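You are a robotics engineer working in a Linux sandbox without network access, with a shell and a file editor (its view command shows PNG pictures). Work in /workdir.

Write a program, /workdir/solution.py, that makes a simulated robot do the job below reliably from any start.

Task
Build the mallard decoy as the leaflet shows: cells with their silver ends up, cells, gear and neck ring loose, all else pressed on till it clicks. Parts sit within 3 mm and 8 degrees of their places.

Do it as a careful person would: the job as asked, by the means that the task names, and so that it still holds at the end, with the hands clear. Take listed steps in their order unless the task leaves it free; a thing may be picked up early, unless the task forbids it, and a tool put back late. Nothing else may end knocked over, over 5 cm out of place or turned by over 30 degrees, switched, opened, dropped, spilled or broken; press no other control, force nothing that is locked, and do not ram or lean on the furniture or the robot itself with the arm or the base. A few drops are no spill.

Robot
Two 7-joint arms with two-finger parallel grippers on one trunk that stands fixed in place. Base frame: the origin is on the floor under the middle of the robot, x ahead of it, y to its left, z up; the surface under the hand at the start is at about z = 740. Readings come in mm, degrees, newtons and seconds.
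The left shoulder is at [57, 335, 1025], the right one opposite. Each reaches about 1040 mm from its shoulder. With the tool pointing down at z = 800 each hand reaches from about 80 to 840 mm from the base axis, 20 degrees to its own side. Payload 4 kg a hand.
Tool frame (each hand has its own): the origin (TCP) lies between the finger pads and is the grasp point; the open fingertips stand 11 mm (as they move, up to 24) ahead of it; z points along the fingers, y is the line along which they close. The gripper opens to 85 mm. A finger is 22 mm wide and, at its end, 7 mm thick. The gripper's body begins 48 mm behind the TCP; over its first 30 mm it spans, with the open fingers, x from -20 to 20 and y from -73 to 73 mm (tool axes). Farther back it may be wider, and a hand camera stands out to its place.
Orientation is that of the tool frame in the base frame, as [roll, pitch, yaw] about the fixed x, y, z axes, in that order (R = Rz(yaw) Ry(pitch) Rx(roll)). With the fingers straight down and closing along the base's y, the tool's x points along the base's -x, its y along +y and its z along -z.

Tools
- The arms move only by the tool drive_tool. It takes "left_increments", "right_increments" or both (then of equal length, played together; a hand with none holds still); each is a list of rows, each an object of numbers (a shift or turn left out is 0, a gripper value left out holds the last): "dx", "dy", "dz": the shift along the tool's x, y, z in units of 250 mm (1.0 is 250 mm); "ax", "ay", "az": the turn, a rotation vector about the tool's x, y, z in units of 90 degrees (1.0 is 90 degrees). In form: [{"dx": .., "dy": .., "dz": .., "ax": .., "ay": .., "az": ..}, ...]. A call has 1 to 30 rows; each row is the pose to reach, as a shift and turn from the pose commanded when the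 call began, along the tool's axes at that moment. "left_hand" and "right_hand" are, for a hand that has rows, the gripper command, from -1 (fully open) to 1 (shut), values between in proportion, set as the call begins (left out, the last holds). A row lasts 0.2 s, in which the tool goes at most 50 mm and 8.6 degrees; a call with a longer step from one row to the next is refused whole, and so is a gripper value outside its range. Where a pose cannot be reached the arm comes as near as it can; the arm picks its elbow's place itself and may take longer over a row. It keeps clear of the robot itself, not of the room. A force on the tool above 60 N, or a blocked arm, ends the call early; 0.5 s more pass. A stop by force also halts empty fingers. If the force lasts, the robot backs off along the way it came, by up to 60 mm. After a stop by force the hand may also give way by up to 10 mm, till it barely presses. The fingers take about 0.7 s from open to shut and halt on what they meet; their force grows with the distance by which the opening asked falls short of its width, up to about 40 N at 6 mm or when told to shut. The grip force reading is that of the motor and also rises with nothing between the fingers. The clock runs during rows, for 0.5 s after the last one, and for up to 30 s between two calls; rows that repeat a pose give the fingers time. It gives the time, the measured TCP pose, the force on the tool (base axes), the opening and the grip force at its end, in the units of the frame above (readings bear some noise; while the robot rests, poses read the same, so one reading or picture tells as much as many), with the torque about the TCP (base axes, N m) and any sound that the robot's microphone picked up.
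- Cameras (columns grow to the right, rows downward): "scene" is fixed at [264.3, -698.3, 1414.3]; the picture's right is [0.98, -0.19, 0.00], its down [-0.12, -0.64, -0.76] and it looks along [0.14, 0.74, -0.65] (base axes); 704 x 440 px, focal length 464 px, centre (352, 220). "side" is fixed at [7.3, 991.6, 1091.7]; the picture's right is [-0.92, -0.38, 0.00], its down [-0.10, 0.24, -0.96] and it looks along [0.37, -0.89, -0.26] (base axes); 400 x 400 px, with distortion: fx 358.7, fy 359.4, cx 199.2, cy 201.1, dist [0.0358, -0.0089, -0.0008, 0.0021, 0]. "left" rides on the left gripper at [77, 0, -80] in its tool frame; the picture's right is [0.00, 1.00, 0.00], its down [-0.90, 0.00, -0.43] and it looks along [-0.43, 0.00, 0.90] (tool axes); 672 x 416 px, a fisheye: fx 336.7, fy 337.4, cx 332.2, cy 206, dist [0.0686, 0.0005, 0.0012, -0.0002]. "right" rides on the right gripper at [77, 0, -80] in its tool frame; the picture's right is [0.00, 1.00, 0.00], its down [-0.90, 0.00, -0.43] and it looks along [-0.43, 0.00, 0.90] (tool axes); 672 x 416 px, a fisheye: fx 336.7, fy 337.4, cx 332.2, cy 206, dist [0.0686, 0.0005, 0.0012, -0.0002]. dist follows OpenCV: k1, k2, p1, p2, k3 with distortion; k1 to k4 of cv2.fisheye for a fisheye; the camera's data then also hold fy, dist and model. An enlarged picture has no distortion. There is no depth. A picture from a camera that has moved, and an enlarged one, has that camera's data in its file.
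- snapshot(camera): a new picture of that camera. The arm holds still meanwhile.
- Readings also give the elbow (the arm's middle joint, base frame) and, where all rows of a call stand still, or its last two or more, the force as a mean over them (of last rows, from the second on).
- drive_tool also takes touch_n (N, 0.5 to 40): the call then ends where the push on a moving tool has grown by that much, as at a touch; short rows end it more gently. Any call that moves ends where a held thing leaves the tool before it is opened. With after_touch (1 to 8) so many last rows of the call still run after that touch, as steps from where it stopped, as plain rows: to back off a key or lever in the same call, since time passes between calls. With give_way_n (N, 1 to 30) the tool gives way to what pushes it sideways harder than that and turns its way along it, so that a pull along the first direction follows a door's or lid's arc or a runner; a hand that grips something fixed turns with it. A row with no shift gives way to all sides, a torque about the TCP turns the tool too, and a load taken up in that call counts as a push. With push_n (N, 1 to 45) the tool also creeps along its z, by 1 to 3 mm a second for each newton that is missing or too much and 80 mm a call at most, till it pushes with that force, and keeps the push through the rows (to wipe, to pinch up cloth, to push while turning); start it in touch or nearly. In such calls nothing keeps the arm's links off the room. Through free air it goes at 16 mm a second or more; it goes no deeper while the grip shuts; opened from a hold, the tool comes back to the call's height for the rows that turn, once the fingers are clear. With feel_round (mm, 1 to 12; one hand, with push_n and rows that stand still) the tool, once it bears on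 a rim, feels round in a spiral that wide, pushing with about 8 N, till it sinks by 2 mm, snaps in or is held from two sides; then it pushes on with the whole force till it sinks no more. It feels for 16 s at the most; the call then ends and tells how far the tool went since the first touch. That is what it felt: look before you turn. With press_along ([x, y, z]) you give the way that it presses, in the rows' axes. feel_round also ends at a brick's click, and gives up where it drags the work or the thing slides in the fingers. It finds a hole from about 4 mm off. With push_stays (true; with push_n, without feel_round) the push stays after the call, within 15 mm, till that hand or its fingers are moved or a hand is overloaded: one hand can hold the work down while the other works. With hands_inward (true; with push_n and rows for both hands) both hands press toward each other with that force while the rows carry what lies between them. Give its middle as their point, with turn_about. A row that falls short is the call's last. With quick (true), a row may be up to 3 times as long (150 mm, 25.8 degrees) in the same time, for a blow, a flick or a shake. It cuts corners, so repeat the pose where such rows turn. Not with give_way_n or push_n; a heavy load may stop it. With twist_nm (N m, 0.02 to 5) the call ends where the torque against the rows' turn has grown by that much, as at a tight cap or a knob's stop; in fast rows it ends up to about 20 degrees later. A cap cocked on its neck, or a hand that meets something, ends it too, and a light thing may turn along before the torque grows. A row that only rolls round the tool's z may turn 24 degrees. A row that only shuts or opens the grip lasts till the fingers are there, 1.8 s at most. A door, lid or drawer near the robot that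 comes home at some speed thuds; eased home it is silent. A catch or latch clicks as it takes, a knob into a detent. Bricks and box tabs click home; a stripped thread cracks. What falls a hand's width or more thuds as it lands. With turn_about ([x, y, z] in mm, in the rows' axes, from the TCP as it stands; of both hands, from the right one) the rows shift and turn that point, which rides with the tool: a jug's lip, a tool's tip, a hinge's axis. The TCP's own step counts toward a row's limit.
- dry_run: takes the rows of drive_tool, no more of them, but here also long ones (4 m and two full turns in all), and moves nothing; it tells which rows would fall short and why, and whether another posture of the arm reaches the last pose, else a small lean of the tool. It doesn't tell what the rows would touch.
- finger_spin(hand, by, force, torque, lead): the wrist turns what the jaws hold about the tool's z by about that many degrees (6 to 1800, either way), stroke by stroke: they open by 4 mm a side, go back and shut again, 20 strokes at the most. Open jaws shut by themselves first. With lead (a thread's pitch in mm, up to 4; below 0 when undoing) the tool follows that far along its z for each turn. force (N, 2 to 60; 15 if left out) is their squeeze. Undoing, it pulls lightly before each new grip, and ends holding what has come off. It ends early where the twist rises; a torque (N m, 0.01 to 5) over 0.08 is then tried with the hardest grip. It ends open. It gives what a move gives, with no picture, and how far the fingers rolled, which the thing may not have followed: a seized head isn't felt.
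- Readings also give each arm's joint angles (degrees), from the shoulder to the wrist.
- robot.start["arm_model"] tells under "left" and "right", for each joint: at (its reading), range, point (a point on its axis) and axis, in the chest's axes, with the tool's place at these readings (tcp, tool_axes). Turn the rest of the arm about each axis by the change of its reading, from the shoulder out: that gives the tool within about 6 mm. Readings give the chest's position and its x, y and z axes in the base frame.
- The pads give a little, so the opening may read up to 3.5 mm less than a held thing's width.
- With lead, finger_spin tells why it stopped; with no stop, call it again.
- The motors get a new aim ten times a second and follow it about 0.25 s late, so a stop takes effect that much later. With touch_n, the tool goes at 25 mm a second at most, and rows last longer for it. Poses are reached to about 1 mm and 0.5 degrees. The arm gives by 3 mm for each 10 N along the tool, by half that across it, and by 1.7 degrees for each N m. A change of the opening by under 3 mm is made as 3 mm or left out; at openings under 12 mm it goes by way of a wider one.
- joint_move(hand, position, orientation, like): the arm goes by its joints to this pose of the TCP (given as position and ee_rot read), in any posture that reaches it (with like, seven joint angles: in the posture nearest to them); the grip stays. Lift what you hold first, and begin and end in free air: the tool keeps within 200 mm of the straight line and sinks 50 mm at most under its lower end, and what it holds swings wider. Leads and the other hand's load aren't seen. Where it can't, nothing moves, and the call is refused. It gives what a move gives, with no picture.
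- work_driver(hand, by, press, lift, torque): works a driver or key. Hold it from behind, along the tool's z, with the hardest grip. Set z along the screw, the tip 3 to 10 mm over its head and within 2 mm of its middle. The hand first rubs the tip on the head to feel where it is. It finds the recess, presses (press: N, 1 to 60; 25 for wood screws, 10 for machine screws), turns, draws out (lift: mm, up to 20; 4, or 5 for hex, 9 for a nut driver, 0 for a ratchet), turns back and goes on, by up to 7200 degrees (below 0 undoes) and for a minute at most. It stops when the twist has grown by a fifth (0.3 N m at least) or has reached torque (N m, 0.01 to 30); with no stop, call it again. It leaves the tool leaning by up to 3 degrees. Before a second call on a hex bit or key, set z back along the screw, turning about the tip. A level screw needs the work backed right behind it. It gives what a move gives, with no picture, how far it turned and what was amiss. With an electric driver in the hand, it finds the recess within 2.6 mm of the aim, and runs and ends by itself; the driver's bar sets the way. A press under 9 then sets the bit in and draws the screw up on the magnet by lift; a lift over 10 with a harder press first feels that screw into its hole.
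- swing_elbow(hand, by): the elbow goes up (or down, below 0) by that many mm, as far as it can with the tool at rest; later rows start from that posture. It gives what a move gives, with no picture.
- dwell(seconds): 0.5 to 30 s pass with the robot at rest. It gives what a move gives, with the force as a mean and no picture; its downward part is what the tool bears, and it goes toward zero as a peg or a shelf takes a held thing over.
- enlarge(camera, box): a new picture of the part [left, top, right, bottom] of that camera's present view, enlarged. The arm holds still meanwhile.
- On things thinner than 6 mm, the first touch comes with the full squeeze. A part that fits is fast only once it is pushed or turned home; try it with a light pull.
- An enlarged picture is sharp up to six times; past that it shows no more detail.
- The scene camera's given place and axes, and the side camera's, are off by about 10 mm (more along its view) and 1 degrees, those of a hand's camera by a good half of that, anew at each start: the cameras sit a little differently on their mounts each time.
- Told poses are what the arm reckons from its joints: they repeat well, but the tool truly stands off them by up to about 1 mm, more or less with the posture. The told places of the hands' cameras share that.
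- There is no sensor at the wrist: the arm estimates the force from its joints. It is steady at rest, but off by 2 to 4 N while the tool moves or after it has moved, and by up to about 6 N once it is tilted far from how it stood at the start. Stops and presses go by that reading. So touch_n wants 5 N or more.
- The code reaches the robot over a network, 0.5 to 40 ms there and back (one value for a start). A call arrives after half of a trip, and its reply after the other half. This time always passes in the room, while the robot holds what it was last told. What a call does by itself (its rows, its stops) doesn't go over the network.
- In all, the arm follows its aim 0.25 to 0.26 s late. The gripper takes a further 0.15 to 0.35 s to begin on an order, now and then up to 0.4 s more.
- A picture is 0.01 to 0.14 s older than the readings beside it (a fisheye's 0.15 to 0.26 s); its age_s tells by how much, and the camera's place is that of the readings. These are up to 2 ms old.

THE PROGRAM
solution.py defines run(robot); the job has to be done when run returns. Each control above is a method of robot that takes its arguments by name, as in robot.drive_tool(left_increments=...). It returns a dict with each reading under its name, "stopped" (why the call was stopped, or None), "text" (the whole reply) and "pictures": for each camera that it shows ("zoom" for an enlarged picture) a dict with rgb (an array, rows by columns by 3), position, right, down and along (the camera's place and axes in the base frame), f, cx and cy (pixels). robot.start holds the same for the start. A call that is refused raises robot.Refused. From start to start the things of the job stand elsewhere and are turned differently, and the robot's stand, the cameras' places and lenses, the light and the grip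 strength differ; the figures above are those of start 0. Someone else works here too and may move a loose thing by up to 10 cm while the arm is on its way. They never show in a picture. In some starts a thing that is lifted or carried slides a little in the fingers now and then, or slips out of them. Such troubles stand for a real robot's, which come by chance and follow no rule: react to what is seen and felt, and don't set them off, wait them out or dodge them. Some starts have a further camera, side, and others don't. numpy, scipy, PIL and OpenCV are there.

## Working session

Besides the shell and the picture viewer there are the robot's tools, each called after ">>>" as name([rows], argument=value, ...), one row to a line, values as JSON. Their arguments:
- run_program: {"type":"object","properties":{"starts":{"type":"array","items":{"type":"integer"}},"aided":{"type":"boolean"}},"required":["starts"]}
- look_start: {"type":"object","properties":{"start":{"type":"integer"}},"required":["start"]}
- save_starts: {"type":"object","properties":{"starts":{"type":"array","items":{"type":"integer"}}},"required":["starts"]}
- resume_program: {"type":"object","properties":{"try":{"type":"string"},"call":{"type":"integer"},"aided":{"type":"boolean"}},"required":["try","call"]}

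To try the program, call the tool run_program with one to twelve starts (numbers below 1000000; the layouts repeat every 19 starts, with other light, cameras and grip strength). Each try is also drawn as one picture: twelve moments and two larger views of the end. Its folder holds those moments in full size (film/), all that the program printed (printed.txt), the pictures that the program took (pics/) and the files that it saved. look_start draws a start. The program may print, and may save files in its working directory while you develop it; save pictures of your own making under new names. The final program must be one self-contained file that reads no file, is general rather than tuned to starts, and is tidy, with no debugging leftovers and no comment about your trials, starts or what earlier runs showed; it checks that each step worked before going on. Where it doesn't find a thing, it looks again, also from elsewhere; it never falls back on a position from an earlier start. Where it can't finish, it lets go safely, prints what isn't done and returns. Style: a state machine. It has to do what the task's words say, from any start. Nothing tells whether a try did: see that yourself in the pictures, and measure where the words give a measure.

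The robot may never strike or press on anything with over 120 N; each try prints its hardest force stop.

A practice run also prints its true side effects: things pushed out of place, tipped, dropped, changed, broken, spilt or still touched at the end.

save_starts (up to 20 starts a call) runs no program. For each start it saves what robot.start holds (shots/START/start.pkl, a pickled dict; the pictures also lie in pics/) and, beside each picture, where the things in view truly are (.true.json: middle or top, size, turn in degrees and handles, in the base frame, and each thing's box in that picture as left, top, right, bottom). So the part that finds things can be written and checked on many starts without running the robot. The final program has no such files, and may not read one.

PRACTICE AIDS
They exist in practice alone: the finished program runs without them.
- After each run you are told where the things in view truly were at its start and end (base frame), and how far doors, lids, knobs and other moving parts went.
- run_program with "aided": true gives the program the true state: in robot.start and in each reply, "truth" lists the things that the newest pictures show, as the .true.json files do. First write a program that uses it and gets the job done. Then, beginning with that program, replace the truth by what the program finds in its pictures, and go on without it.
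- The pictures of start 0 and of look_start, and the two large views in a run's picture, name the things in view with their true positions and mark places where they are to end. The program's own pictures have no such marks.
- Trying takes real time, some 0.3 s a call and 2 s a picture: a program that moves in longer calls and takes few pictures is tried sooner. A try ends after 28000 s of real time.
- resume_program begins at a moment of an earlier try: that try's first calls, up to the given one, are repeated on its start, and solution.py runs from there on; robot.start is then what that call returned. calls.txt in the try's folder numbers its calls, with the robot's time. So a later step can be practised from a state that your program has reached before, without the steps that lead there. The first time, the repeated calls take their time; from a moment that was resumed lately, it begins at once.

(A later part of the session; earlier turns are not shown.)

>>> run_program(starts=[69,81,82,83,84,85,86,87,88,89,90,91])

```text
start 69: the program ran to its end; ended at 898 s after 577 calls; force stops 0; side effects: none; picture: runs/025_start69/film.png
truly, at the start (base frame, mm): decoy hull middle [387.0, 103.0, 802.0], turned 105.0 degrees; orange cell middle [210.0, 284.0, 765.0], turned -69.0 degrees; orange cell middle [566.0, 191.0, 765.0], turned 6.0 degrees; orange cell middle [577.0, 277.0, 765.0], turned -15.0 degrees; orange cell middle [485.0, 359.0, 765.0], turned -4.0 degrees; red drive gear middle [482.0, 599.0, 744.0], turned 75.0 degrees; white neck ring middle [313.0, -98.0, 744.0], turned -154.0 degrees; yellow cell lid middle [264.0, 586.0, 746.0], turned -16.0 degrees; wing motor middle [235.0, 132.0, 753.0], turned 92.0 degrees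; blue receiver middle [666.0, 296.0, 748.0], turned 89.0 degrees; decoy back middle [669.0, 480.0, 776.0], turned 128.0 degrees; green drake head middle [251.0, -202.0, 757.0], turned -168.0 degrees; decoy tail middle [424.0, -234.0, 755.0], turned 172.0 degrees; left decoy wing middle [316.0, -316.0, 750.0], turned -93.0 degrees; right decoy wing middle [530.0, -162.0, 750.0], turned -166.0 degrees; leaflet middle [726.0, 37.0, 873.0], turned -85.0 degrees
truly, at the end (base frame, mm): decoy hull middle [387.0, 103.0, 802.0], turned 106.0 degrees; orange cell middle [377.0, 78.0, 826.0], turned -149.0 degrees; orange cell middle [415.0, 61.0, 826.0], turned 10.0 degrees; orange cell middle [384.0, 53.0, 826.0], turned -14.0 degrees; orange cell middle [409.0, 86.0, 826.0], turned -32.0 degrees; red drive gear middle [383.0, 117.0, 844.0], turned -59.0 degrees; white neck ring middle [359.0, 208.0, 845.0], turned -130.0 degrees; yellow cell lid middle [397.0, 70.0, 849.0], turned 105.0 degrees; wing motor middle [383.0, 117.0, 826.0], turned 27.0 degrees; blue receiver middle [375.0, 149.0, 821.0], turned -74.0 degrees; decoy back middle [390.0, 94.0, 862.0], turned -75.0 degrees; green drake head middle [353.0, 227.0, 883.0], turned 105.0 degrees; decoy tail middle [426.0, -36.0, 840.0], turned 105.0 degrees; left decoy wing middle [255.0, 57.0, 832.0], turned 105.0 degrees; right decoy wing middle [524.0, 132.0, 832.0], turned 105.0 degrees; drilled block middle [285.0, 390.0, 751.0], turned -90.0 degrees
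done 14 attempts [1, 1, 2, 1, 2, 2, 2, 1, 1, 1, 1, 3, 1, 1] clock 898 real 1351 cpu 98

start 81: the program ran to its end; ended at 877 s after 579 calls; force stops 0; side effects: none; picture: runs/025_start81/film.png
truly, at the start (base frame, mm): decoy hull middle [590.0, 77.0, 802.0], turned 136.0 degrees; orange cell middle [438.0, 293.0, 765.0], turned -115.0 degrees; orange cell middle [480.0, 321.0, 765.0], turned -94.0 degrees; orange cell middle [338.0, 433.0, 765.0], turned 81.0 degrees; orange cell middle [422.0, 408.0, 765.0], turned 139.0 degrees; red drive gear middle [394.0, 127.0, 744.0], turned -107.0 degrees; white neck ring middle [465.0, -243.0, 744.0], turned 165.0 degrees; yellow cell lid middle [586.0, 509.0, 746.0], turned 4.0 degrees; wing motor middle [327.0, 346.0, 753.0], turned 81.0 degrees; blue receiver middle [748.0, 311.0, 748.0], turned -108.0 degrees; decoy back middle [605.0, 340.0, 776.0], turned -90.0 degrees; green drake head middle [619.0, -149.0, 757.0], turned 25.0 degrees; decoy tail middle [505.0, -414.0, 755.0], turned -14.0 degrees; left decoy wing middle [667.0, -302.0, 750.0], turned -89.0 degrees; right decoy wing middle [443.0, -158.0, 750.0], turned -82.0 degrees; drilled block middle [385.0, 290.0, 751.0], turned -90.0 degrees
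truly, at the end (base frame, mm): decoy hull middle [591.0, 77.0, 802.0], turned 136.0 degrees; orange cell middle [595.0, 51.0, 826.0], turned -166.0 degrees; orange cell middle [635.0, 56.0, 826.0], turned -14.0 degrees; orange cell middle [613.0, 33.0, 826.0], turned -140.0 degrees; orange cell middle [617.0, 74.0, 826.0], turned 42.0 degrees; red drive gear middle [580.0, 88.0, 844.0], turned 30.0 degrees; white neck ring middle [513.0, 152.0, 845.0], turned 126.0 degrees; yellow cell lid middle [615.0, 53.0, 849.0], turned 136.0 degrees; wing motor middle [580.0, 87.0, 826.0], turned 139.0 degrees; blue receiver middle [556.0, 110.0, 821.0], turned -44.0 degrees; decoy back middle [597.0, 70.0, 862.0], turned 136.0 degrees; green drake head middle [499.0, 166.0, 882.0], turned 136.0 degrees; decoy tail middle [693.0, -23.0, 840.0], turned 136.0 degrees; left decoy wing middle [499.0, -29.0, 832.0], turned 136.0 degrees; right decoy wing middle [694.0, 171.0, 832.0], turned 136.0 degrees; drilled block middle [385.0, 290.0, 751.0], turned -90.0 degrees
done 14 attempts [1, 1, 1, 1, 2, 1, 4, 1, 1, 1, 1, 2, 1, 1] clock 877 real 1383 cpu 108

start 82: the program ran to its end; ended at 1028 s after 524 calls; force stops 0; side effects: none; picture: runs/025_start82/film.png
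truly, at the start (base frame, mm): decoy hull middle [722.0, -16.0, 802.0], turned -86.0 degrees; orange cell middle [665.0, 166.0, 765.0], turned 120.0 degrees; orange cell middle [558.0, 212.0, 765.0], turned 167.0 degrees; orange cell middle [606.0, 251.0, 765.0], turned 149.0 degrees; orange cell middle [465.0, 57.0, 765.0], turned 87.0 degrees; red drive gear middle [427.0, 252.0, 744.0], turned -3.0 degrees; white neck ring middle [537.0, -79.0, 744.0], turned -16.0 degrees; yellow cell lid middle [574.0, 339.0, 746.0], turned 49.0 degrees; wing motor middle [517.0, 86.0, 753.0], turned -3.0 degrees; blue receiver middle [418.0, 353.0, 748.0], turned 77.0 degrees; decoy back middle [740.0, 295.0, 776.0], turned -49.0 degrees; green drake head middle [683.0, -514.0, 757.0], turned -105.0 degrees; decoy tail middle [521.0, -323.0, 755.0], turned 89.0 degrees; left decoy wing middle [613.0, -284.0, 750.0], turned 172.0 degrees; right decoy wing middle [898.0, -331.0, 750.0], turned 94.0 degrees; drilled block middle [485.0, 240.0, 751.0], turned -90.0 degrees
truly, at the end (base frame, mm): decoy hull middle [722.0, -16.0, 802.0], turned -86.0 degrees; orange cell middle [703.0, 30.0, 826.0], turned 168.0 degrees; orange cell middle [705.0, 4.0, 826.0], turned 87.0 degrees; orange cell middle [735.0, 32.0, 826.0], turned 149.0 degrees; orange cell middle [737.0, 6.0, 826.0], turned -52.0 degrees; red drive gear middle [722.0, -31.0, 844.0], turned 36.0 degrees; white neck ring middle [728.0, -125.0, 845.0], turned -17.0 degrees; yellow cell lid middle [719.0, 18.0, 849.0], turned -87.0 degrees; wing motor middle [723.0, -31.0, 826.0], turned -73.0 degrees; blue receiver middle [725.0, -64.0, 821.0], turned -86.0 degrees; decoy back middle [721.0, -7.0, 862.0],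 turned -86.0 degrees; green drake head middle [683.0, -514.0, 757.0], turned -105.0 degrees; decoy tail middle [470.0, 0.0, 777.0], turned -120.0 degrees; left decoy wing middle [613.0, -284.0, 750.0], turned 172.0 degrees; right decoy wing middle [898.0, -331.0, 750.0], turned 94.0 degrees; drilled block middle [485.0, 240.0, 751.0], turned -90.0 degrees
Not done: tail, head, left wing, right wing
done 10 attempts [1, 1, 1, 1, 1, 2, 1, 1, 1, 1, 9, 0, 0, 0] clock 1028 real 1817 cpu 608

start 83: the program ran to its end; ended at 841 s after 539 calls; force stops 1, the hardest at 60 N; side effects: none; picture: runs/025_start83/film.png
truly, at the start (base frame, mm): decoy hull middle [526.0, 39.0, 802.0], turned 89.0 degrees; orange cell middle [387.0, 523.0, 765.0], turned -179.0 degrees; orange cell middle [301.0, 510.0, 765.0], turned 163.0 degrees; orange cell middle [301.0, 56.0, 765.0], turned -142.0 degrees; orange cell middle [521.0, 209.0, 765.0], turned -178.0 degrees; red drive gear middle [343.0, 116.0, 744.0], turned 41.0 degrees; white neck ring middle [460.0, -284.0, 744.0], turned -72.0 degrees; yellow cell lid middle [418.0, 321.0, 746.0], turned 132.0 degrees; wing motor middle [561.0, 506.0, 753.0], turned 159.0 degrees; blue receiver middle [370.0, 446.0, 748.0], turned -45.0 degrees; decoy back middle [546.0, 333.0, 776.0], turned -87.0 degrees; green drake head middle [347.0, -77.0, 757.0], turned 83.0 degrees; decoy tail middle [378.0, -212.0, 755.0], turned 141.0 degrees; left decoy wing middle [391.0, -434.0, 750.0], turned -179.0 degrees; right decoy wing middle [571.0, -181.0, 750.0], turned 84.0 degrees; drilled block middle [335.0, 290.0, 751.0], turned -90.0 degrees
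truly, at the end (base frame, mm): decoy hull middle [456.0, 7.0, 802.0], turned 90.0 degrees; orange cell middle [440.0, -14.0, 826.0], turned -165.0 degrees; orange cell middle [472.0, -40.0, 826.0], turned 168.0 degrees; orange cell middle [472.0, -14.0, 826.0], turned -15.0 degrees; orange cell middle [440.0, -40.0, 826.0], turned -43.0 degrees; red drive gear middle [455.0, 22.0, 844.0], turned 107.0 degrees; white neck ring middle [456.0, 115.0, 845.0], turned -89.0 degrees; yellow cell lid middle [456.0, -27.0, 849.0], turned -90.0 degrees; wing motor middle [456.0, 22.0, 826.0], turned 149.0 degrees; blue receiver middle [456.0, 55.0, 821.0], turned 89.0 degrees; decoy back middle [456.0, -2.0, 862.0], turned 90.0 degrees; green drake head middle [456.0, 135.0, 882.0], turned 90.0 degrees; decoy tail middle [456.0, -136.0, 840.0], turned 90.0 degrees; left decoy wing middle [316.0, -2.0, 832.0], turned 90.0 degrees; right decoy wing middle [595.0, -1.0, 832.0], turned 90.0 degrees; drilled block middle [335.0, 290.0, 751.0], turned -90.0 degrees
done 14 attempts [1, 1, 1, 1, 1, 2, 1, 1, 1, 1, 1, 2, 3, 1] clock 841 real 1341 cpu 106

start 84: the program ran to its end; ended at 858 s after 537 calls; force stops 0; side effects: none; picture: runs/025_start84/film.png
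truly, at the start (base frame, mm): decoy hull middle [484.0, -56.0, 802.0], turned 179.0 degrees; orange cell middle [382.0, 290.0, 765.0], turned -106.0 degrees; orange cell middle [233.0, 291.0, 765.0], turned -79.0 degrees; orange cell middle [213.0, 110.0, 765.0], turned -57.0 degrees; orange cell middle [482.0, 256.0, 765.0], turned -35.0 degrees; red drive gear middle [299.0, 50.0, 744.0], turned 124.0 degrees; white neck ring middle [263.0, -70.0, 744.0], turned -54.0 degrees; yellow cell lid middle [264.0, 402.0, 746.0], turned -58.0 degrees; wing motor middle [546.0, 239.0, 753.0], turned 65.0 degrees; blue receiver middle [564.0, 327.0, 748.0], turned -35.0 degrees; decoy back middle [478.0, 112.0, 776.0], turned 179.0 degrees; green drake head middle [271.0, -302.0, 757.0], turned -71.0 degrees; decoy tail middle [479.0, -383.0, 755.0], turned 75.0 degrees; left decoy wing middle [413.0, -245.0, 750.0], turned 127.0 degrees; right decoy wing middle [661.0, -377.0, 750.0], turned -12.0 degrees; leaflet middle [767.0, -35.0, 873.0], turned -95.0 degrees
truly, at the end (base frame, mm): decoy hull middle [484.0, -57.0, 802.0], turned 179.0 degrees; orange cell middle [532.0, -41.0, 826.0], turned 36.0 degrees; orange cell middle [505.0, -73.0, 826.0], turned -82.0 degrees; orange cell middle [505.0, -41.0, 826.0], turned -67.0 degrees; orange cell middle [531.0, -73.0, 826.0], turned 139.0 degrees; red drive gear middle [469.0, -56.0, 844.0], turned -34.0 degrees; white neck ring middle [375.0, -55.0, 845.0], turned 162.0 degrees; yellow cell lid middle [518.0, -57.0, 849.0], turned 179.0 degrees; wing motor middle [469.0, -56.0, 826.0], turned -167.0 degrees; blue receiver middle [436.0, -56.0, 821.0], turned 179.0 degrees; decoy back middle [493.0, -57.0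, 862.0], turned -1.0 degrees; green drake head middle [356.0, -54.0, 882.0], turned 179.0 degrees; decoy tail middle [627.0, -59.0, 840.0], turned 179.0 degrees; left decoy wing middle [489.0, -196.0, 832.0], turned 179.0 degrees; right decoy wing middle [495.0, 83.0, 832.0], turned 179.0 degrees
done 14 attempts [1, 1, 1, 1, 1, 2, 1, 1, 1, 1, 1, 3, 1, 1] clock 858 real 1293 cpu 100

start 85: the program ran to its end; ended at 864 s after 568 calls; force stops 0; side effects: none; picture: runs/025_start85/film.png
truly, at the start (base frame, mm): decoy hull middle [543.0, -123.0, 802.0], turned -152.0 degrees; orange cell middle [477.0, 323.0, 765.0], turned -165.0 degrees; orange cell middle [493.0, 275.0, 765.0], turned -117.0 degrees; orange cell middle [411.0, 213.0, 765.0], turned -94.0 degrees; orange cell middle [337.0, -122.0, 765.0], turned 120.0 degrees; red drive gear middle [399.0, 355.0, 744.0], turned 65.0 degrees; white neck ring middle [337.0, -288.0, 744.0], turned 18.0 degrees; yellow cell lid middle [411.0, 125.0, 746.0], turned 117.0 degrees; wing motor middle [300.0, -43.0, 753.0], turned -30.0 degrees; blue receiver middle [424.0, 282.0, 748.0], turned -62.0 degrees; decoy back middle [603.0, 141.0, 776.0], turned 161.0 degrees; green drake head middle [316.0, -199.0, 757.0], turned 1.0 degrees; decoy tail middle [667.0, -315.0, 755.0], turned -155.0 degrees; left decoy wing middle [527.0, -354.0, 750.0], turned -60.0 degrees; right decoy wing middle [339.0, -442.0, 750.0], turned -55.0 degrees; drilled block middle [335.0, 190.0, 751.0], turned -90.0 degrees
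truly, at the end (base frame, mm): decoy hull middle [544.0, -123.0, 802.0], turned -152.0 degrees; orange cell middle [578.0, -87.0, 826.0], turned 103.0 degrees; orange cell middle [593.0, -114.0, 826.0], turned -148.0 degrees; orange cell middle [570.0, -127.0, 826.0], turned -150.0 degrees; orange cell middle [555.0, -99.0, 826.0], turned 156.0 degrees; red drive gear middle [531.0, -129.0, 844.0], turned -166.0 degrees; white neck ring middle [448.0, -174.0, 845.0], turned -139.0 degrees; yellow cell lid middle [574.0, -107.0, 849.0], turned -152.0 degrees; wing motor middle [531.0, -130.0, 826.0], turned -50.0 degrees; blue receiver middle [501.0, -145.0, 821.0], turned -153.0 degrees; decoy back middle [552.0, -118.0, 862.0], turned -152.0 degrees; green drake head middle [431.0, -184.0, 882.0], turned -151.0 degrees; decoy tail middle [670.0, -55.0, 840.0], turned -152.0 degrees; left decoy wing middle [617.0, -242.0, 832.0], turned -152.0 degrees; right decoy wing middle [485.0, 4.0, 832.0], turned -152.0 degrees
done 14 attempts [1, 1, 1, 1, 1, 2, 1, 2, 1, 1, 1, 2, 1, 1] clock 864 real 1326 cpu 105

start 86: the program ran to its end; ended at 829 s after 552 calls; force stops 0; side effects: none; picture: runs/025_start86/film.png
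truly, at the start (base frame, mm): decoy hull middle [490.0, -133.0, 802.0], turned 177.0 degrees; orange cell middle [392.0, 197.0, 765.0], turned -62.0 degrees; orange cell middle [356.0, 243.0, 765.0], turned 127.0 degrees; orange cell middle [534.0, 56.0, 765.0], turned -119.0 degrees; orange cell middle [297.0, 381.0, 765.0], turned 21.0 degrees; red drive gear middle [516.0, 144.0, 744.0], turned -51.0 degrees; white neck ring middle [362.0, -527.0, 744.0], turned 141.0 degrees; yellow cell lid middle [361.0, 425.0, 746.0], turned 110.0 degrees; wing motor middle [363.0, 49.0, 753.0], turned -117.0 degrees; blue receiver middle [352.0, 149.0, 748.0], turned -125.0 degrees; decoy back middle [592.0, 302.0, 776.0], turned -177.0 degrees; green drake head middle [228.0, -438.0, 757.0], turned 35.0 degrees; decoy tail middle [314.0, -293.0, 755.0], turned -81.0 degrees; left decoy wing middle [436.0, -374.0, 750.0], turned -170.0 degrees; right decoy wing middle [551.0, -369.0, 750.0], turned -4.0 degrees; drilled block middle [285.0, 240.0, 751.0], turned -90.0 degrees
truly, at the end (base frame, mm): decoy hull middle [490.0, -133.0, 802.0], turned 177.0 degrees; orange cell middle [536.0, -152.0, 826.0], turned -116.0 degrees; orange cell middle [510.0, -151.0, 826.0], turned -146.0 degrees; orange cell middle [512.0, -119.0, 826.0], turned 154.0 degrees; orange cell middle [538.0, -120.0, 826.0], turned -154.0 degrees; red drive gear middle [476.0, -132.0, 844.0], turned -125.0 degrees; white neck ring middle [381.0, -127.0, 845.0], turned 70.0 degrees; yellow cell lid middle [524.0, -135.0, 849.0], turned -3.0 degrees; wing motor middle [475.0, -132.0, 826.0], turned -31.0 degrees; blue receiver middle [442.0, -131.0, 821.0], turned 176.0 degrees; decoy back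 middle [499.0, -134.0, 862.0], turned -4.0 degrees; green drake head middle [363.0, -126.0, 882.0], turned 176.0 degrees; decoy tail middle [633.0, -142.0, 840.0], turned 175.0 degrees; left decoy wing middle [491.0, -273.0, 832.0], turned 177.0 degrees; right decoy wing middle [507.0, 6.0, 832.0], turned 177.0 degrees; drilled block middle [285.0, 240.0, 751.0], turned -90.0 degrees
done 14 attempts [1, 1, 1, 1, 1, 2, 1, 2, 1, 1, 1, 2, 1, 1] clock 829 real 1335 cpu 111

start 87: the program ran to its end; ended at 1187 s after 650 calls; force stops 1, the hardest at 60 N; side effects: none; picture: runs/025_start87/film.png
truly, at the start (base frame, mm): decoy hull middle [564.0, 41.0, 802.0], turned -89.0 degrees; orange cell middle [386.0, 80.0, 765.0], turned 83.0 degrees; orange cell middle [427.0, 562.0, 765.0], turned 25.0 degrees; orange cell middle [438.0, 333.0, 765.0], turned 4.0 degrees; orange cell middle [367.0, 503.0, 765.0], turned 175.0 degrees; red drive gear middle [563.0, 274.0, 744.0], turned 148.0 degrees; white neck ring middle [630.0, -185.0, 744.0], turned -147.0 degrees; yellow cell lid middle [570.0, 597.0, 746.0], turned 93.0 degrees; wing motor middle [419.0, 252.0, 753.0], turned 45.0 degrees; blue receiver middle [423.0, 187.0, 748.0], turned -112.0 degrees; decoy back middle [634.0, 415.0, 776.0], turned 19.0 degrees; green drake head middle [384.0, -215.0, 757.0], turned 171.0 degrees; decoy tail middle [378.0, -374.0, 755.0], turned -130.0 degrees; left decoy wing middle [369.0, -53.0, 750.0], turned 51.0 degrees; right decoy wing middle [716.0, 85.0, 750.0], turned -9.0 degrees; drilled block middle [385.0, 390.0, 751.0], turned -90.0 degrees
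truly, at the end (base frame, mm): decoy hull middle [564.0, 41.0, 802.0], turned -89.0 degrees; orange cell middle [579.0, 88.0, 826.0], turned 48.0 degrees; orange cell middle [580.0, 62.0, 826.0], turned 48.0 degrees; orange cell middle [548.0, 62.0, 826.0], turned -12.0 degrees; orange cell middle [547.0, 88.0, 826.0], turned 111.0 degrees; red drive gear middle [564.0, 26.0, 844.0], turned 86.0 degrees; white neck ring middle [565.0, -68.0, 845.0], turned 83.0 degrees; yellow cell lid middle [563.0, 75.0, 849.0], turned 91.0 degrees; wing motor middle [564.0, 26.0, 826.0], turned 167.0 degrees; blue receiver middle [565.0, -7.0, 821.0], turned -89.0 degrees; decoy back middle [564.0, 50.0, 862.0], turned -89.0 degrees; green drake head middle [566.0, -87.0, 882.0], turned -89.0 degrees; decoy tail middle [561.0, 184.0, 840.0], turned -88.0 degrees; left decoy wing middle [703.0, 51.0, 832.0], turned -89.0 degrees; right decoy wing middle [424.0, 47.0, 832.0], turned -89.0 degrees; drilled block middle [385.0, 390.0, 751.0], turned -90.0 degrees
done 14 attempts [1, 1, 1, 1, 1, 2, 9, 1, 1, 1, 1, 2, 1, 1] clock 1187 real 1669 cpu 279

start 88: the program ran to its end; ended at 978 s after 609 calls; force stops 0; side effects: none; picture: runs/025_start88/film.png
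truly, at the start (base frame, mm): decoy hull middle [387.0, 103.0, 802.0], turned 105.0 degrees; orange cell middle [210.0, 284.0, 765.0], turned -69.0 degrees; orange cell middle [566.0, 191.0, 765.0], turned 6.0 degrees; orange cell middle [577.0, 277.0, 765.0], turned -15.0 degrees; orange cell middle [485.0, 359.0, 765.0], turned -4.0 degrees; red drive gear middle [482.0, 599.0, 744.0], turned 75.0 degrees; white neck ring middle [313.0, -98.0, 744.0], turned -154.0 degrees; yellow cell lid middle [264.0, 586.0, 746.0], turned -16.0 degrees; wing motor middle [235.0, 132.0, 753.0], turned 92.0 degrees; blue receiver middle [666.0, 296.0, 748.0], turned 89.0 degrees; decoy back middle [669.0, 480.0, 776.0], turned 128.0 degrees; green drake head middle [251.0, -202.0, 757.0], turned -168.0 degrees; decoy tail middle [424.0, -234.0, 755.0], turned 172.0 degrees; left decoy wing middle [316.0, -316.0, 750.0], turned -93.0 degrees; right decoy wing middle [530.0, -162.0, 750.0], turned -166.0 degrees; leaflet middle [726.0, 37.0, 873.0], turned -85.0 degrees
truly, at the end (base frame, mm): decoy hull middle [387.0, 103.0, 802.0], turned 105.0 degrees; orange cell middle [377.0, 78.0, 826.0], turned -173.0 degrees; orange cell middle [415.0, 62.0, 826.0], turned -40.0 degrees; orange cell middle [408.0, 87.0, 826.0], turned -98.0 degrees; orange cell middle [385.0, 53.0, 826.0], turned -132.0 degrees; red drive gear middle [383.0, 117.0, 844.0], turned -90.0 degrees; white neck ring middle [358.0, 207.0, 845.0], turned 46.0 degrees; yellow cell lid middle [397.0, 70.0, 849.0], turned 105.0 degrees; wing motor middle [383.0, 117.0, 826.0], turned 35.0 degrees; blue receiver middle [375.0, 149.0, 821.0], turned -75.0 degrees; decoy back middle [390.0, 94.0, 862.0],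 turned -75.0 degrees; green drake head middle [353.0, 227.0, 882.0], turned 106.0 degrees; decoy tail middle [426.0, -35.0, 840.0], turned 106.0 degrees; left decoy wing middle [255.0, 57.0, 832.0], turned 105.0 degrees; right decoy wing middle [524.0, 132.0, 832.0], turned 106.0 degrees; drilled block middle [285.0, 390.0, 751.0], turned -90.0 degrees
done 14 attempts [4, 1, 1, 1, 2, 2, 5, 1, 1, 1, 1, 3, 1, 1] clock 978 real 1429 cpu 124

start 89: the program ran to its end; ended at 841 s after 532 calls; force stops 0; side effects: none; picture: runs/025_start89/film.png
truly, at the start (base frame, mm): decoy hull middle [632.0, 72.0, 802.0], turned 91.0 degrees; orange cell middle [507.0, 202.0, 765.0], turned -54.0 degrees; orange cell middle [504.0, -9.0, 765.0], turned -148.0 degrees; orange cell middle [668.0, 512.0, 765.0], turned -66.0 degrees; orange cell middle [539.0, 335.0, 765.0], turned -39.0 degrees; red drive gear middle [551.0, 267.0, 744.0], turned -129.0 degrees; white neck ring middle [527.0, -466.0, 744.0], turned -124.0 degrees; yellow cell lid middle [569.0, 455.0, 746.0], turned -62.0 degrees; wing motor middle [449.0, 108.0, 753.0], turned -167.0 degrees; blue receiver middle [379.0, 477.0, 748.0], turned 167.0 degrees; decoy back middle [802.0, 331.0, 776.0], turned 158.0 degrees; green drake head middle [498.0, -179.0, 757.0], turned -13.0 degrees; decoy tail middle [438.0, -376.0, 755.0], turned 109.0 degrees; left decoy wing middle [674.0, -236.0, 750.0], turned 86.0 degrees; right decoy wing middle [663.0, -394.0, 750.0], turned 101.0 degrees; drilled block middle [435.0, 290.0, 751.0], turned -90.0 degrees
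truly, at the end (base frame, mm): decoy hull middle [478.0, -2.0, 802.0], turned 92.0 degrees; orange cell middle [495.0, -23.0, 826.0], turned -30.0 degrees; orange cell middle [463.0, -24.0, 826.0], turned -44.0 degrees; orange cell middle [496.0, -49.0, 826.0], turned -174.0 degrees; orange cell middle [464.0, -50.0, 826.0], turned -15.0 degrees; red drive gear middle [478.0, 13.0, 844.0], turned -30.0 degrees; white neck ring middle [474.0, 106.0, 845.0], turned 177.0 degrees; yellow cell lid middle [480.0, -36.0, 849.0], turned -88.0 degrees; wing motor middle [478.0, 13.0, 826.0], turned 126.0 degrees; blue receiver middle [477.0, 46.0, 821.0], turned 91.0 degrees; decoy back middle [479.0, -11.0, 862.0], turned 92.0 degrees; green drake head middle [474.0, 125.0, 882.0], turned 92.0 degrees; decoy tail middle [483.0, -146.0, 840.0], turned 92.0 degrees; left decoy wing middle [339.0, -15.0, 832.0], turned 92.0 degrees; right decoy wing middle [618.0, -6.0, 832.0], turned 92.0 degrees; drilled block middle [435.0, 290.0, 751.0], turned -90.0 degrees
done 14 attempts [1, 1, 1, 1, 1, 3, 1, 1, 1, 1, 1, 2, 2, 1] clock 841 real 1310 cpu 138

start 90: the program ran to its end; ended at 870 s after 557 calls; force stops 0; side effects: none; picture: runs/025_start90/film.png
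truly, at the start (base frame, mm): decoy hull middle [447.0, 117.0, 802.0], turned 174.0 degrees; orange cell middle [549.0, 284.0, 765.0], turned 55.0 degrees; orange cell middle [212.0, 520.0, 765.0], turned 73.0 degrees; orange cell middle [252.0, 191.0, 765.0], turned -76.0 degrees; orange cell middle [563.0, 324.0, 765.0], turned 144.0 degrees; red drive gear middle [222.0, 542.0, 744.0], turned 11.0 degrees; white neck ring middle [323.0, -172.0, 744.0], turned 48.0 degrees; yellow cell lid middle [409.0, 579.0, 746.0], turned -164.0 degrees; wing motor middle [430.0, 310.0, 753.0], turned 142.0 degrees; blue receiver middle [351.0, 323.0, 748.0], turned 157.0 degrees; decoy back middle [576.0, 479.0, 776.0], turned -130.0 degrees; green drake head middle [264.0, -61.0, 757.0], turned -173.0 degrees; decoy tail middle [384.0, -345.0, 755.0], turned -98.0 degrees; left decoy wing middle [419.0, -135.0, 750.0], turned 16.0 degrees; right decoy wing middle [560.0, -250.0, 750.0], turned -165.0 degrees; leaflet middle [744.0, 113.0, 873.0], turned -91.0 degrees
truly, at the end (base frame, mm): decoy hull middle [447.0, 117.0, 802.0], turned 174.0 degrees; orange cell middle [492.0, 96.0, 826.0], turned 30.0 degrees; orange cell middle [496.0, 128.0, 826.0], turned -148.0 degrees; orange cell middle [470.0, 131.0, 826.0], turned 30.0 degrees; orange cell middle [466.0, 99.0, 826.0], turned -150.0 degrees; red drive gear middle [432.0, 119.0, 844.0], turned -49.0 degrees; white neck ring middle [339.0, 129.0, 845.0], turned -7.0 degrees; yellow cell lid middle [481.0, 113.0, 849.0], turned -6.0 degrees; wing motor middle [432.0, 119.0, 826.0], turned -175.0 degrees; blue receiver middle [400.0, 122.0, 821.0], turned -6.0 degrees; decoy back middle [456.0, 116.0, 862.0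], turned -6.0 degrees; green drake head middle [320.0, 131.0, 883.0], turned 173.0 degrees; decoy tail middle [590.0, 101.0, 840.0], turned 174.0 degrees; left decoy wing middle [440.0, -23.0, 832.0], turned 174.0 degrees; right decoy wing middle [471.0, 255.0, 832.0], turned 174.0 degrees; drilled block middle [285.0, 390.0, 751.0], turned -90.0 degrees
done 14 attempts [2, 1, 1, 1, 1, 2, 1, 1, 1, 1, 1, 2, 1, 2] clock 870 real 1317 cpu 115

start 91: the program ran to its end; ended at 868 s after 566 calls; force stops 0; side effects: none; picture: runs/025_start91/film.png
truly, at the start (base frame, mm): decoy hull middle [592.0, -11.0, 802.0], turned -13.0 degrees; orange cell middle [484.0, 418.0, 765.0], turned -131.0 degrees; orange cell middle [400.0, 219.0, 765.0], turned 2.0 degrees; orange cell middle [361.0, 66.0, 765.0], turned -117.0 degrees; orange cell middle [376.0, 539.0, 765.0], turned 101.0 degrees; red drive gear middle [517.0, 151.0, 744.0], turned 66.0 degrees; white neck ring middle [429.0, -400.0, 744.0], turned -64.0 degrees; yellow cell lid middle [447.0, 507.0, 746.0], turned 63.0 degrees; wing motor middle [555.0, 306.0, 753.0], turned 146.0 degrees; blue receiver middle [469.0, 259.0, 748.0], turned 163.0 degrees; decoy back middle [665.0, 414.0, 776.0], turned -177.0 degrees; green drake head middle [381.0, -323.0, 757.0], turned -172.0 degrees; decoy tail middle [564.0, -365.0, 755.0], turned -71.0 degrees; left decoy wing middle [506.0, -209.0, 750.0], turned 95.0 degrees; right decoy wing middle [681.0, -274.0, 750.0], turned -37.0 degrees; drilled block middle [385.0, 340.0, 751.0], turned -90.0 degrees
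truly, at the end (base frame, mm): decoy hull middle [592.0, -11.0, 802.0], turned -13.0 degrees; orange cell middle [549.0, 16.0, 826.0], turned -39.0 degrees; orange cell middle [574.0, 10.0, 826.0], turned -94.0 degrees; orange cell middle [542.0, -15.0, 826.0], turned 153.0 degrees; orange cell middle [568.0, -22.0, 826.0], turned -61.0 degrees; red drive gear middle [606.0, -14.0, 844.0], turned 106.0 degrees; white neck ring middle [697.0, -35.0, 845.0], turned -139.0 degrees; yellow cell lid middle [558.0, -3.0, 849.0], turned -13.0 degrees; wing motor middle [606.0, -14.0, 826.0], turned -102.0 degrees; blue receiver middle [638.0, -21.0, 821.0], turned -13.0 degrees; decoy back middle [583.0, -8.0, 862.0], turned 167.0 degrees; green drake head middle [716.0, -40.0, 882.0], turned -16.0 degrees; decoy tail middle [452.0, 22.0, 840.0], turned -13.0 degrees; left decoy wing middle [615.0, 128.0, 832.0], turned -13.0 degrees; right decoy wing middle [552.0, -145.0, 832.0], turned -13.0 degrees; drilled block middle [385.0, 340.0, 751.0], turned -90.0 degrees
done 14 attempts [1, 1, 1, 1, 1, 2, 2, 1, 1, 1, 1, 3, 1, 1] clock 868 real 1375 cpu 104
```

```bash
cd /workdir; dev/sm.sh 025_start82 025_start83 025_start87 025_start88 | cut -c1-900
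```

```text
== 025_start82

@0: SURVEY@0 CALIBRATE@16 CALIBRATE@28 CALIBRATE@41 INVENTORY@41 |
cell@41: A(l14/15) G C slid(3,1) I h0.6 p0.6 R K | A(l14/15) moved(motor,35) moved(receiver,38) G C I h0.9 p0.9 R K | A(l14/15) G C I^13 h12.9 R K | A(l14/15) G C I^13 h12.5 R K |
cell lid@144: A(l49/15) G C I h0.5 snap@27N p-0.7 R K |
motor@175: A(l26/0) G C D h-0.4 | A(r26/60) G C I^5 h5.1 R K P snap@22N K |
receiver@231: A(r26/60) G C I^4 h4.4 R K P snap@20N K |
gear@266: A(r33/15) G C I h0.7 p0.7 R K |
back@292: A(l12/30) G C I h1.2 snap@24N p-0.2 R K |
neck ring@323: A(r37/15) G C I h-0.2 p-0.3 R K |
tail@348: A(r34/0) G C D h-0.3 | A(l34/15) G C thud@0N !378in row 9 (left hand): the held thing left the tool; the commanded pos RECOVER@380 | <askew z10 up-1.0> A(l34/22) G C D thud@1N !402in row 6 (left hand): the held thing left the tool; the commanded pos RECOVER@402 | <askew z10 up-1.0> A(l34/52) G C D h0.2 | A(l34/45) | A(l34/60) G C !445in row 7 (left hand): the held thing left the tool; the commanded pos RECOVER@447 | <level z15 up1.0> A(l34/15) <none> | <none> <level z15 up1.0> A(l34/15) G <none> | <none> <askew z9 up-1.0> A(l34/39) G C D h-1.7 GIVE_UP@522 FINISH@522
== 025_start83

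@0: SURVEY@0 CALIBRATE@15 CALIBRATE@27 CALIBRATE@40 INVENTORY@40 moved(hull,13) |
cell@40: A(l14/0) G C I h0.8 p1.1 R K | A(l14/0) G C I h1.3 p1.8 R K | A(l14/0) G C I^14 h14.1 R K | A(l14/0) G C I^13 h13.2 R K |
cell lid@138: A(l55/0) G C I h4.4 snap@16N p-0.9 R K |
receiver@169: A(l26/60) G C I^5 h5.0 R K P snap@17N K |
motor@204: A(l26/45) G C D h0.2 | A(l26/0) G C I h1.0 snap@29N !247in row 2 (left hand): the force on the tool passed its limit at 60 N p-1.2 R K |
gear@254: A(r33/0) G C I h0.8 p0.8 R K |
back@282: A(l12/0) G C I h0.9 snap@18N p-0.3 R K |
neck ring@312: A(r37/0) G C I h-0.4 p0.4 R K |
head@340: A(l36/26) G C D^8 h8.5 | A(l43/0) G C I h9.6 p3.8 R K P snap@20N K |
tail@402: A(l34/0) G C I h1.1 snap@23N p0.0 R K |
hull@431: A(l24/15) G DRAG@440 | A(l24/15) G DRAG@455 |
right wing@462: A(r24/15) G C I h2.5 p2.4 R K P snap@35N K |
left wing@506: A(r24/15) G C I h2.3 snap@27N p0.5 R K | FINISH@537
== 025_start87

@0: SURVEY@0 CALIBRATE@15 CALIBRATE@24 CALIBRATE@34 INVENTORY@34 |
cell@34: A(l14/0) G C I h1.1 p1.6 R K | A(l14/0) G C I h1.3 p1.3 R K | A(l14/0) G C slid(3,1) I^1 h0.8 R K | A(l14/0) G C I^14 h13.2 R K |
cell lid@133: A(l55/0) G C slid(2,2) I h3.9 snap@16N p-0.6 R K |
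receiver@163: A(r26/0) G C D h-0.7 | A(r26/60) G C thud@1N !194in row 20 (right hand): the held thing left the tool; the commanded p RECOVER@196 | <level z13 up0.0>
motor@206: A(l26/45) G C D h-0.6 | A(l26/0) G C I h0.4 snap@29N p-0.6 R K |
receiver@255: TOW@255 | <level z12 up-0.0> TOW@274 !283in row 5 (right hand): the force on the tool passed its limit at 60 N | <level z12 up-0.0> TOW@293 | <level z13 up-0.0> TOW@311 | <level z12 up0.0> TOW@328 | <level z8 up-0.0> TOW@345 | <level z8 up-0.0> A(l26/60) G C I^4 h4.6 R K P snap@33N K |
gear@407: A(l33/0) G C I h0.5 p0.5 R K |
back@432: A(l12/0) G C I h1.3 snap@17N p-0.1 R K |
neck ring@461: A(r37/0) G C I h-0.2 p-0.2 R K |
head@486: A(r36/26) G C D^8 h9.8 | A(r43/0) G C I h10.2 snap@25N p0.0 R K |
tail@536: A(r34/15) G C I h9.3 I h0.6 p0.7 R K P snap@31N K |
right wing@590: A(l24/0) G C I h1.3 snap@22N p0.3 R K |
left wing@619: A(l24/0) G C I h1.2 snap@21N p-0.0 R K | FINISH@648
== 025_start88

@0: SURVEY@0 CALIBRATE@15 CALIBRATE@24 CALIBRATE@34 INVENTORY@34 moved(hull,10) |
cell@34: A(l14/0) G C !45in row 3 (left hand): the held thing left the tool; the commanded pos RECOVER@47 | <level z7 up0.0> A(r14/60) | A(r14/45) G C D h0.7 | A(l14/0) G C I h1.5 p2.2 R K | A(r14/0) G C I h1.4 p1.9 R K | A(l14/0) G C I^13 h12.8 R K | A(l14/0) G C I^14 h14.4 R K |
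cell lid@181: A(l55/0) <level z5 up1.0> moved(cell lid,26) | A(l49/0) G C slid(4,1) I h0.5 snap@26N p-0.7 R K |
motor@214: A(r26/30) G C D h24.8 slid(3,2) h-1.3 | A(l26/0) G C I h0.8 p-0.8 R K P snap@33N K |
receiver@277: A(l26/0) G !touch285 | A(l26/0) G !touch294 | A(l26/0) G !touch303 | A(l26/0) G C D h-0.4 | A(l26/60) G C I^5 h31.6 slid(2,2) h4.5 R K P snap@17N K |
gear@356: A(l33/0) G C I h10.7 I h0.3 p0.3 R K |
back@389: A(l12/0) G C I h1.2 snap@26N p-0.2 R K |
neck ring@419: A(l37/0) G C I h-0.2 p-0.2 R K |
head@445: A(l36/12) G C D h-1.0 | A(l36/26) G C D^8 h9.6 | A(r43/0) G C I h10.1 snap@22N p0.7 R K |
tail@518: A(l34/0) G C I h0.9 snap@24N p-0.3 R K |
right wing@547: A(r24/0) G C I h1.5 snap@24N p0.3 R K |
left wing@579: A(l24/0) G C I h1.8 snap@32N p0.7 R K | FINISH@607
```

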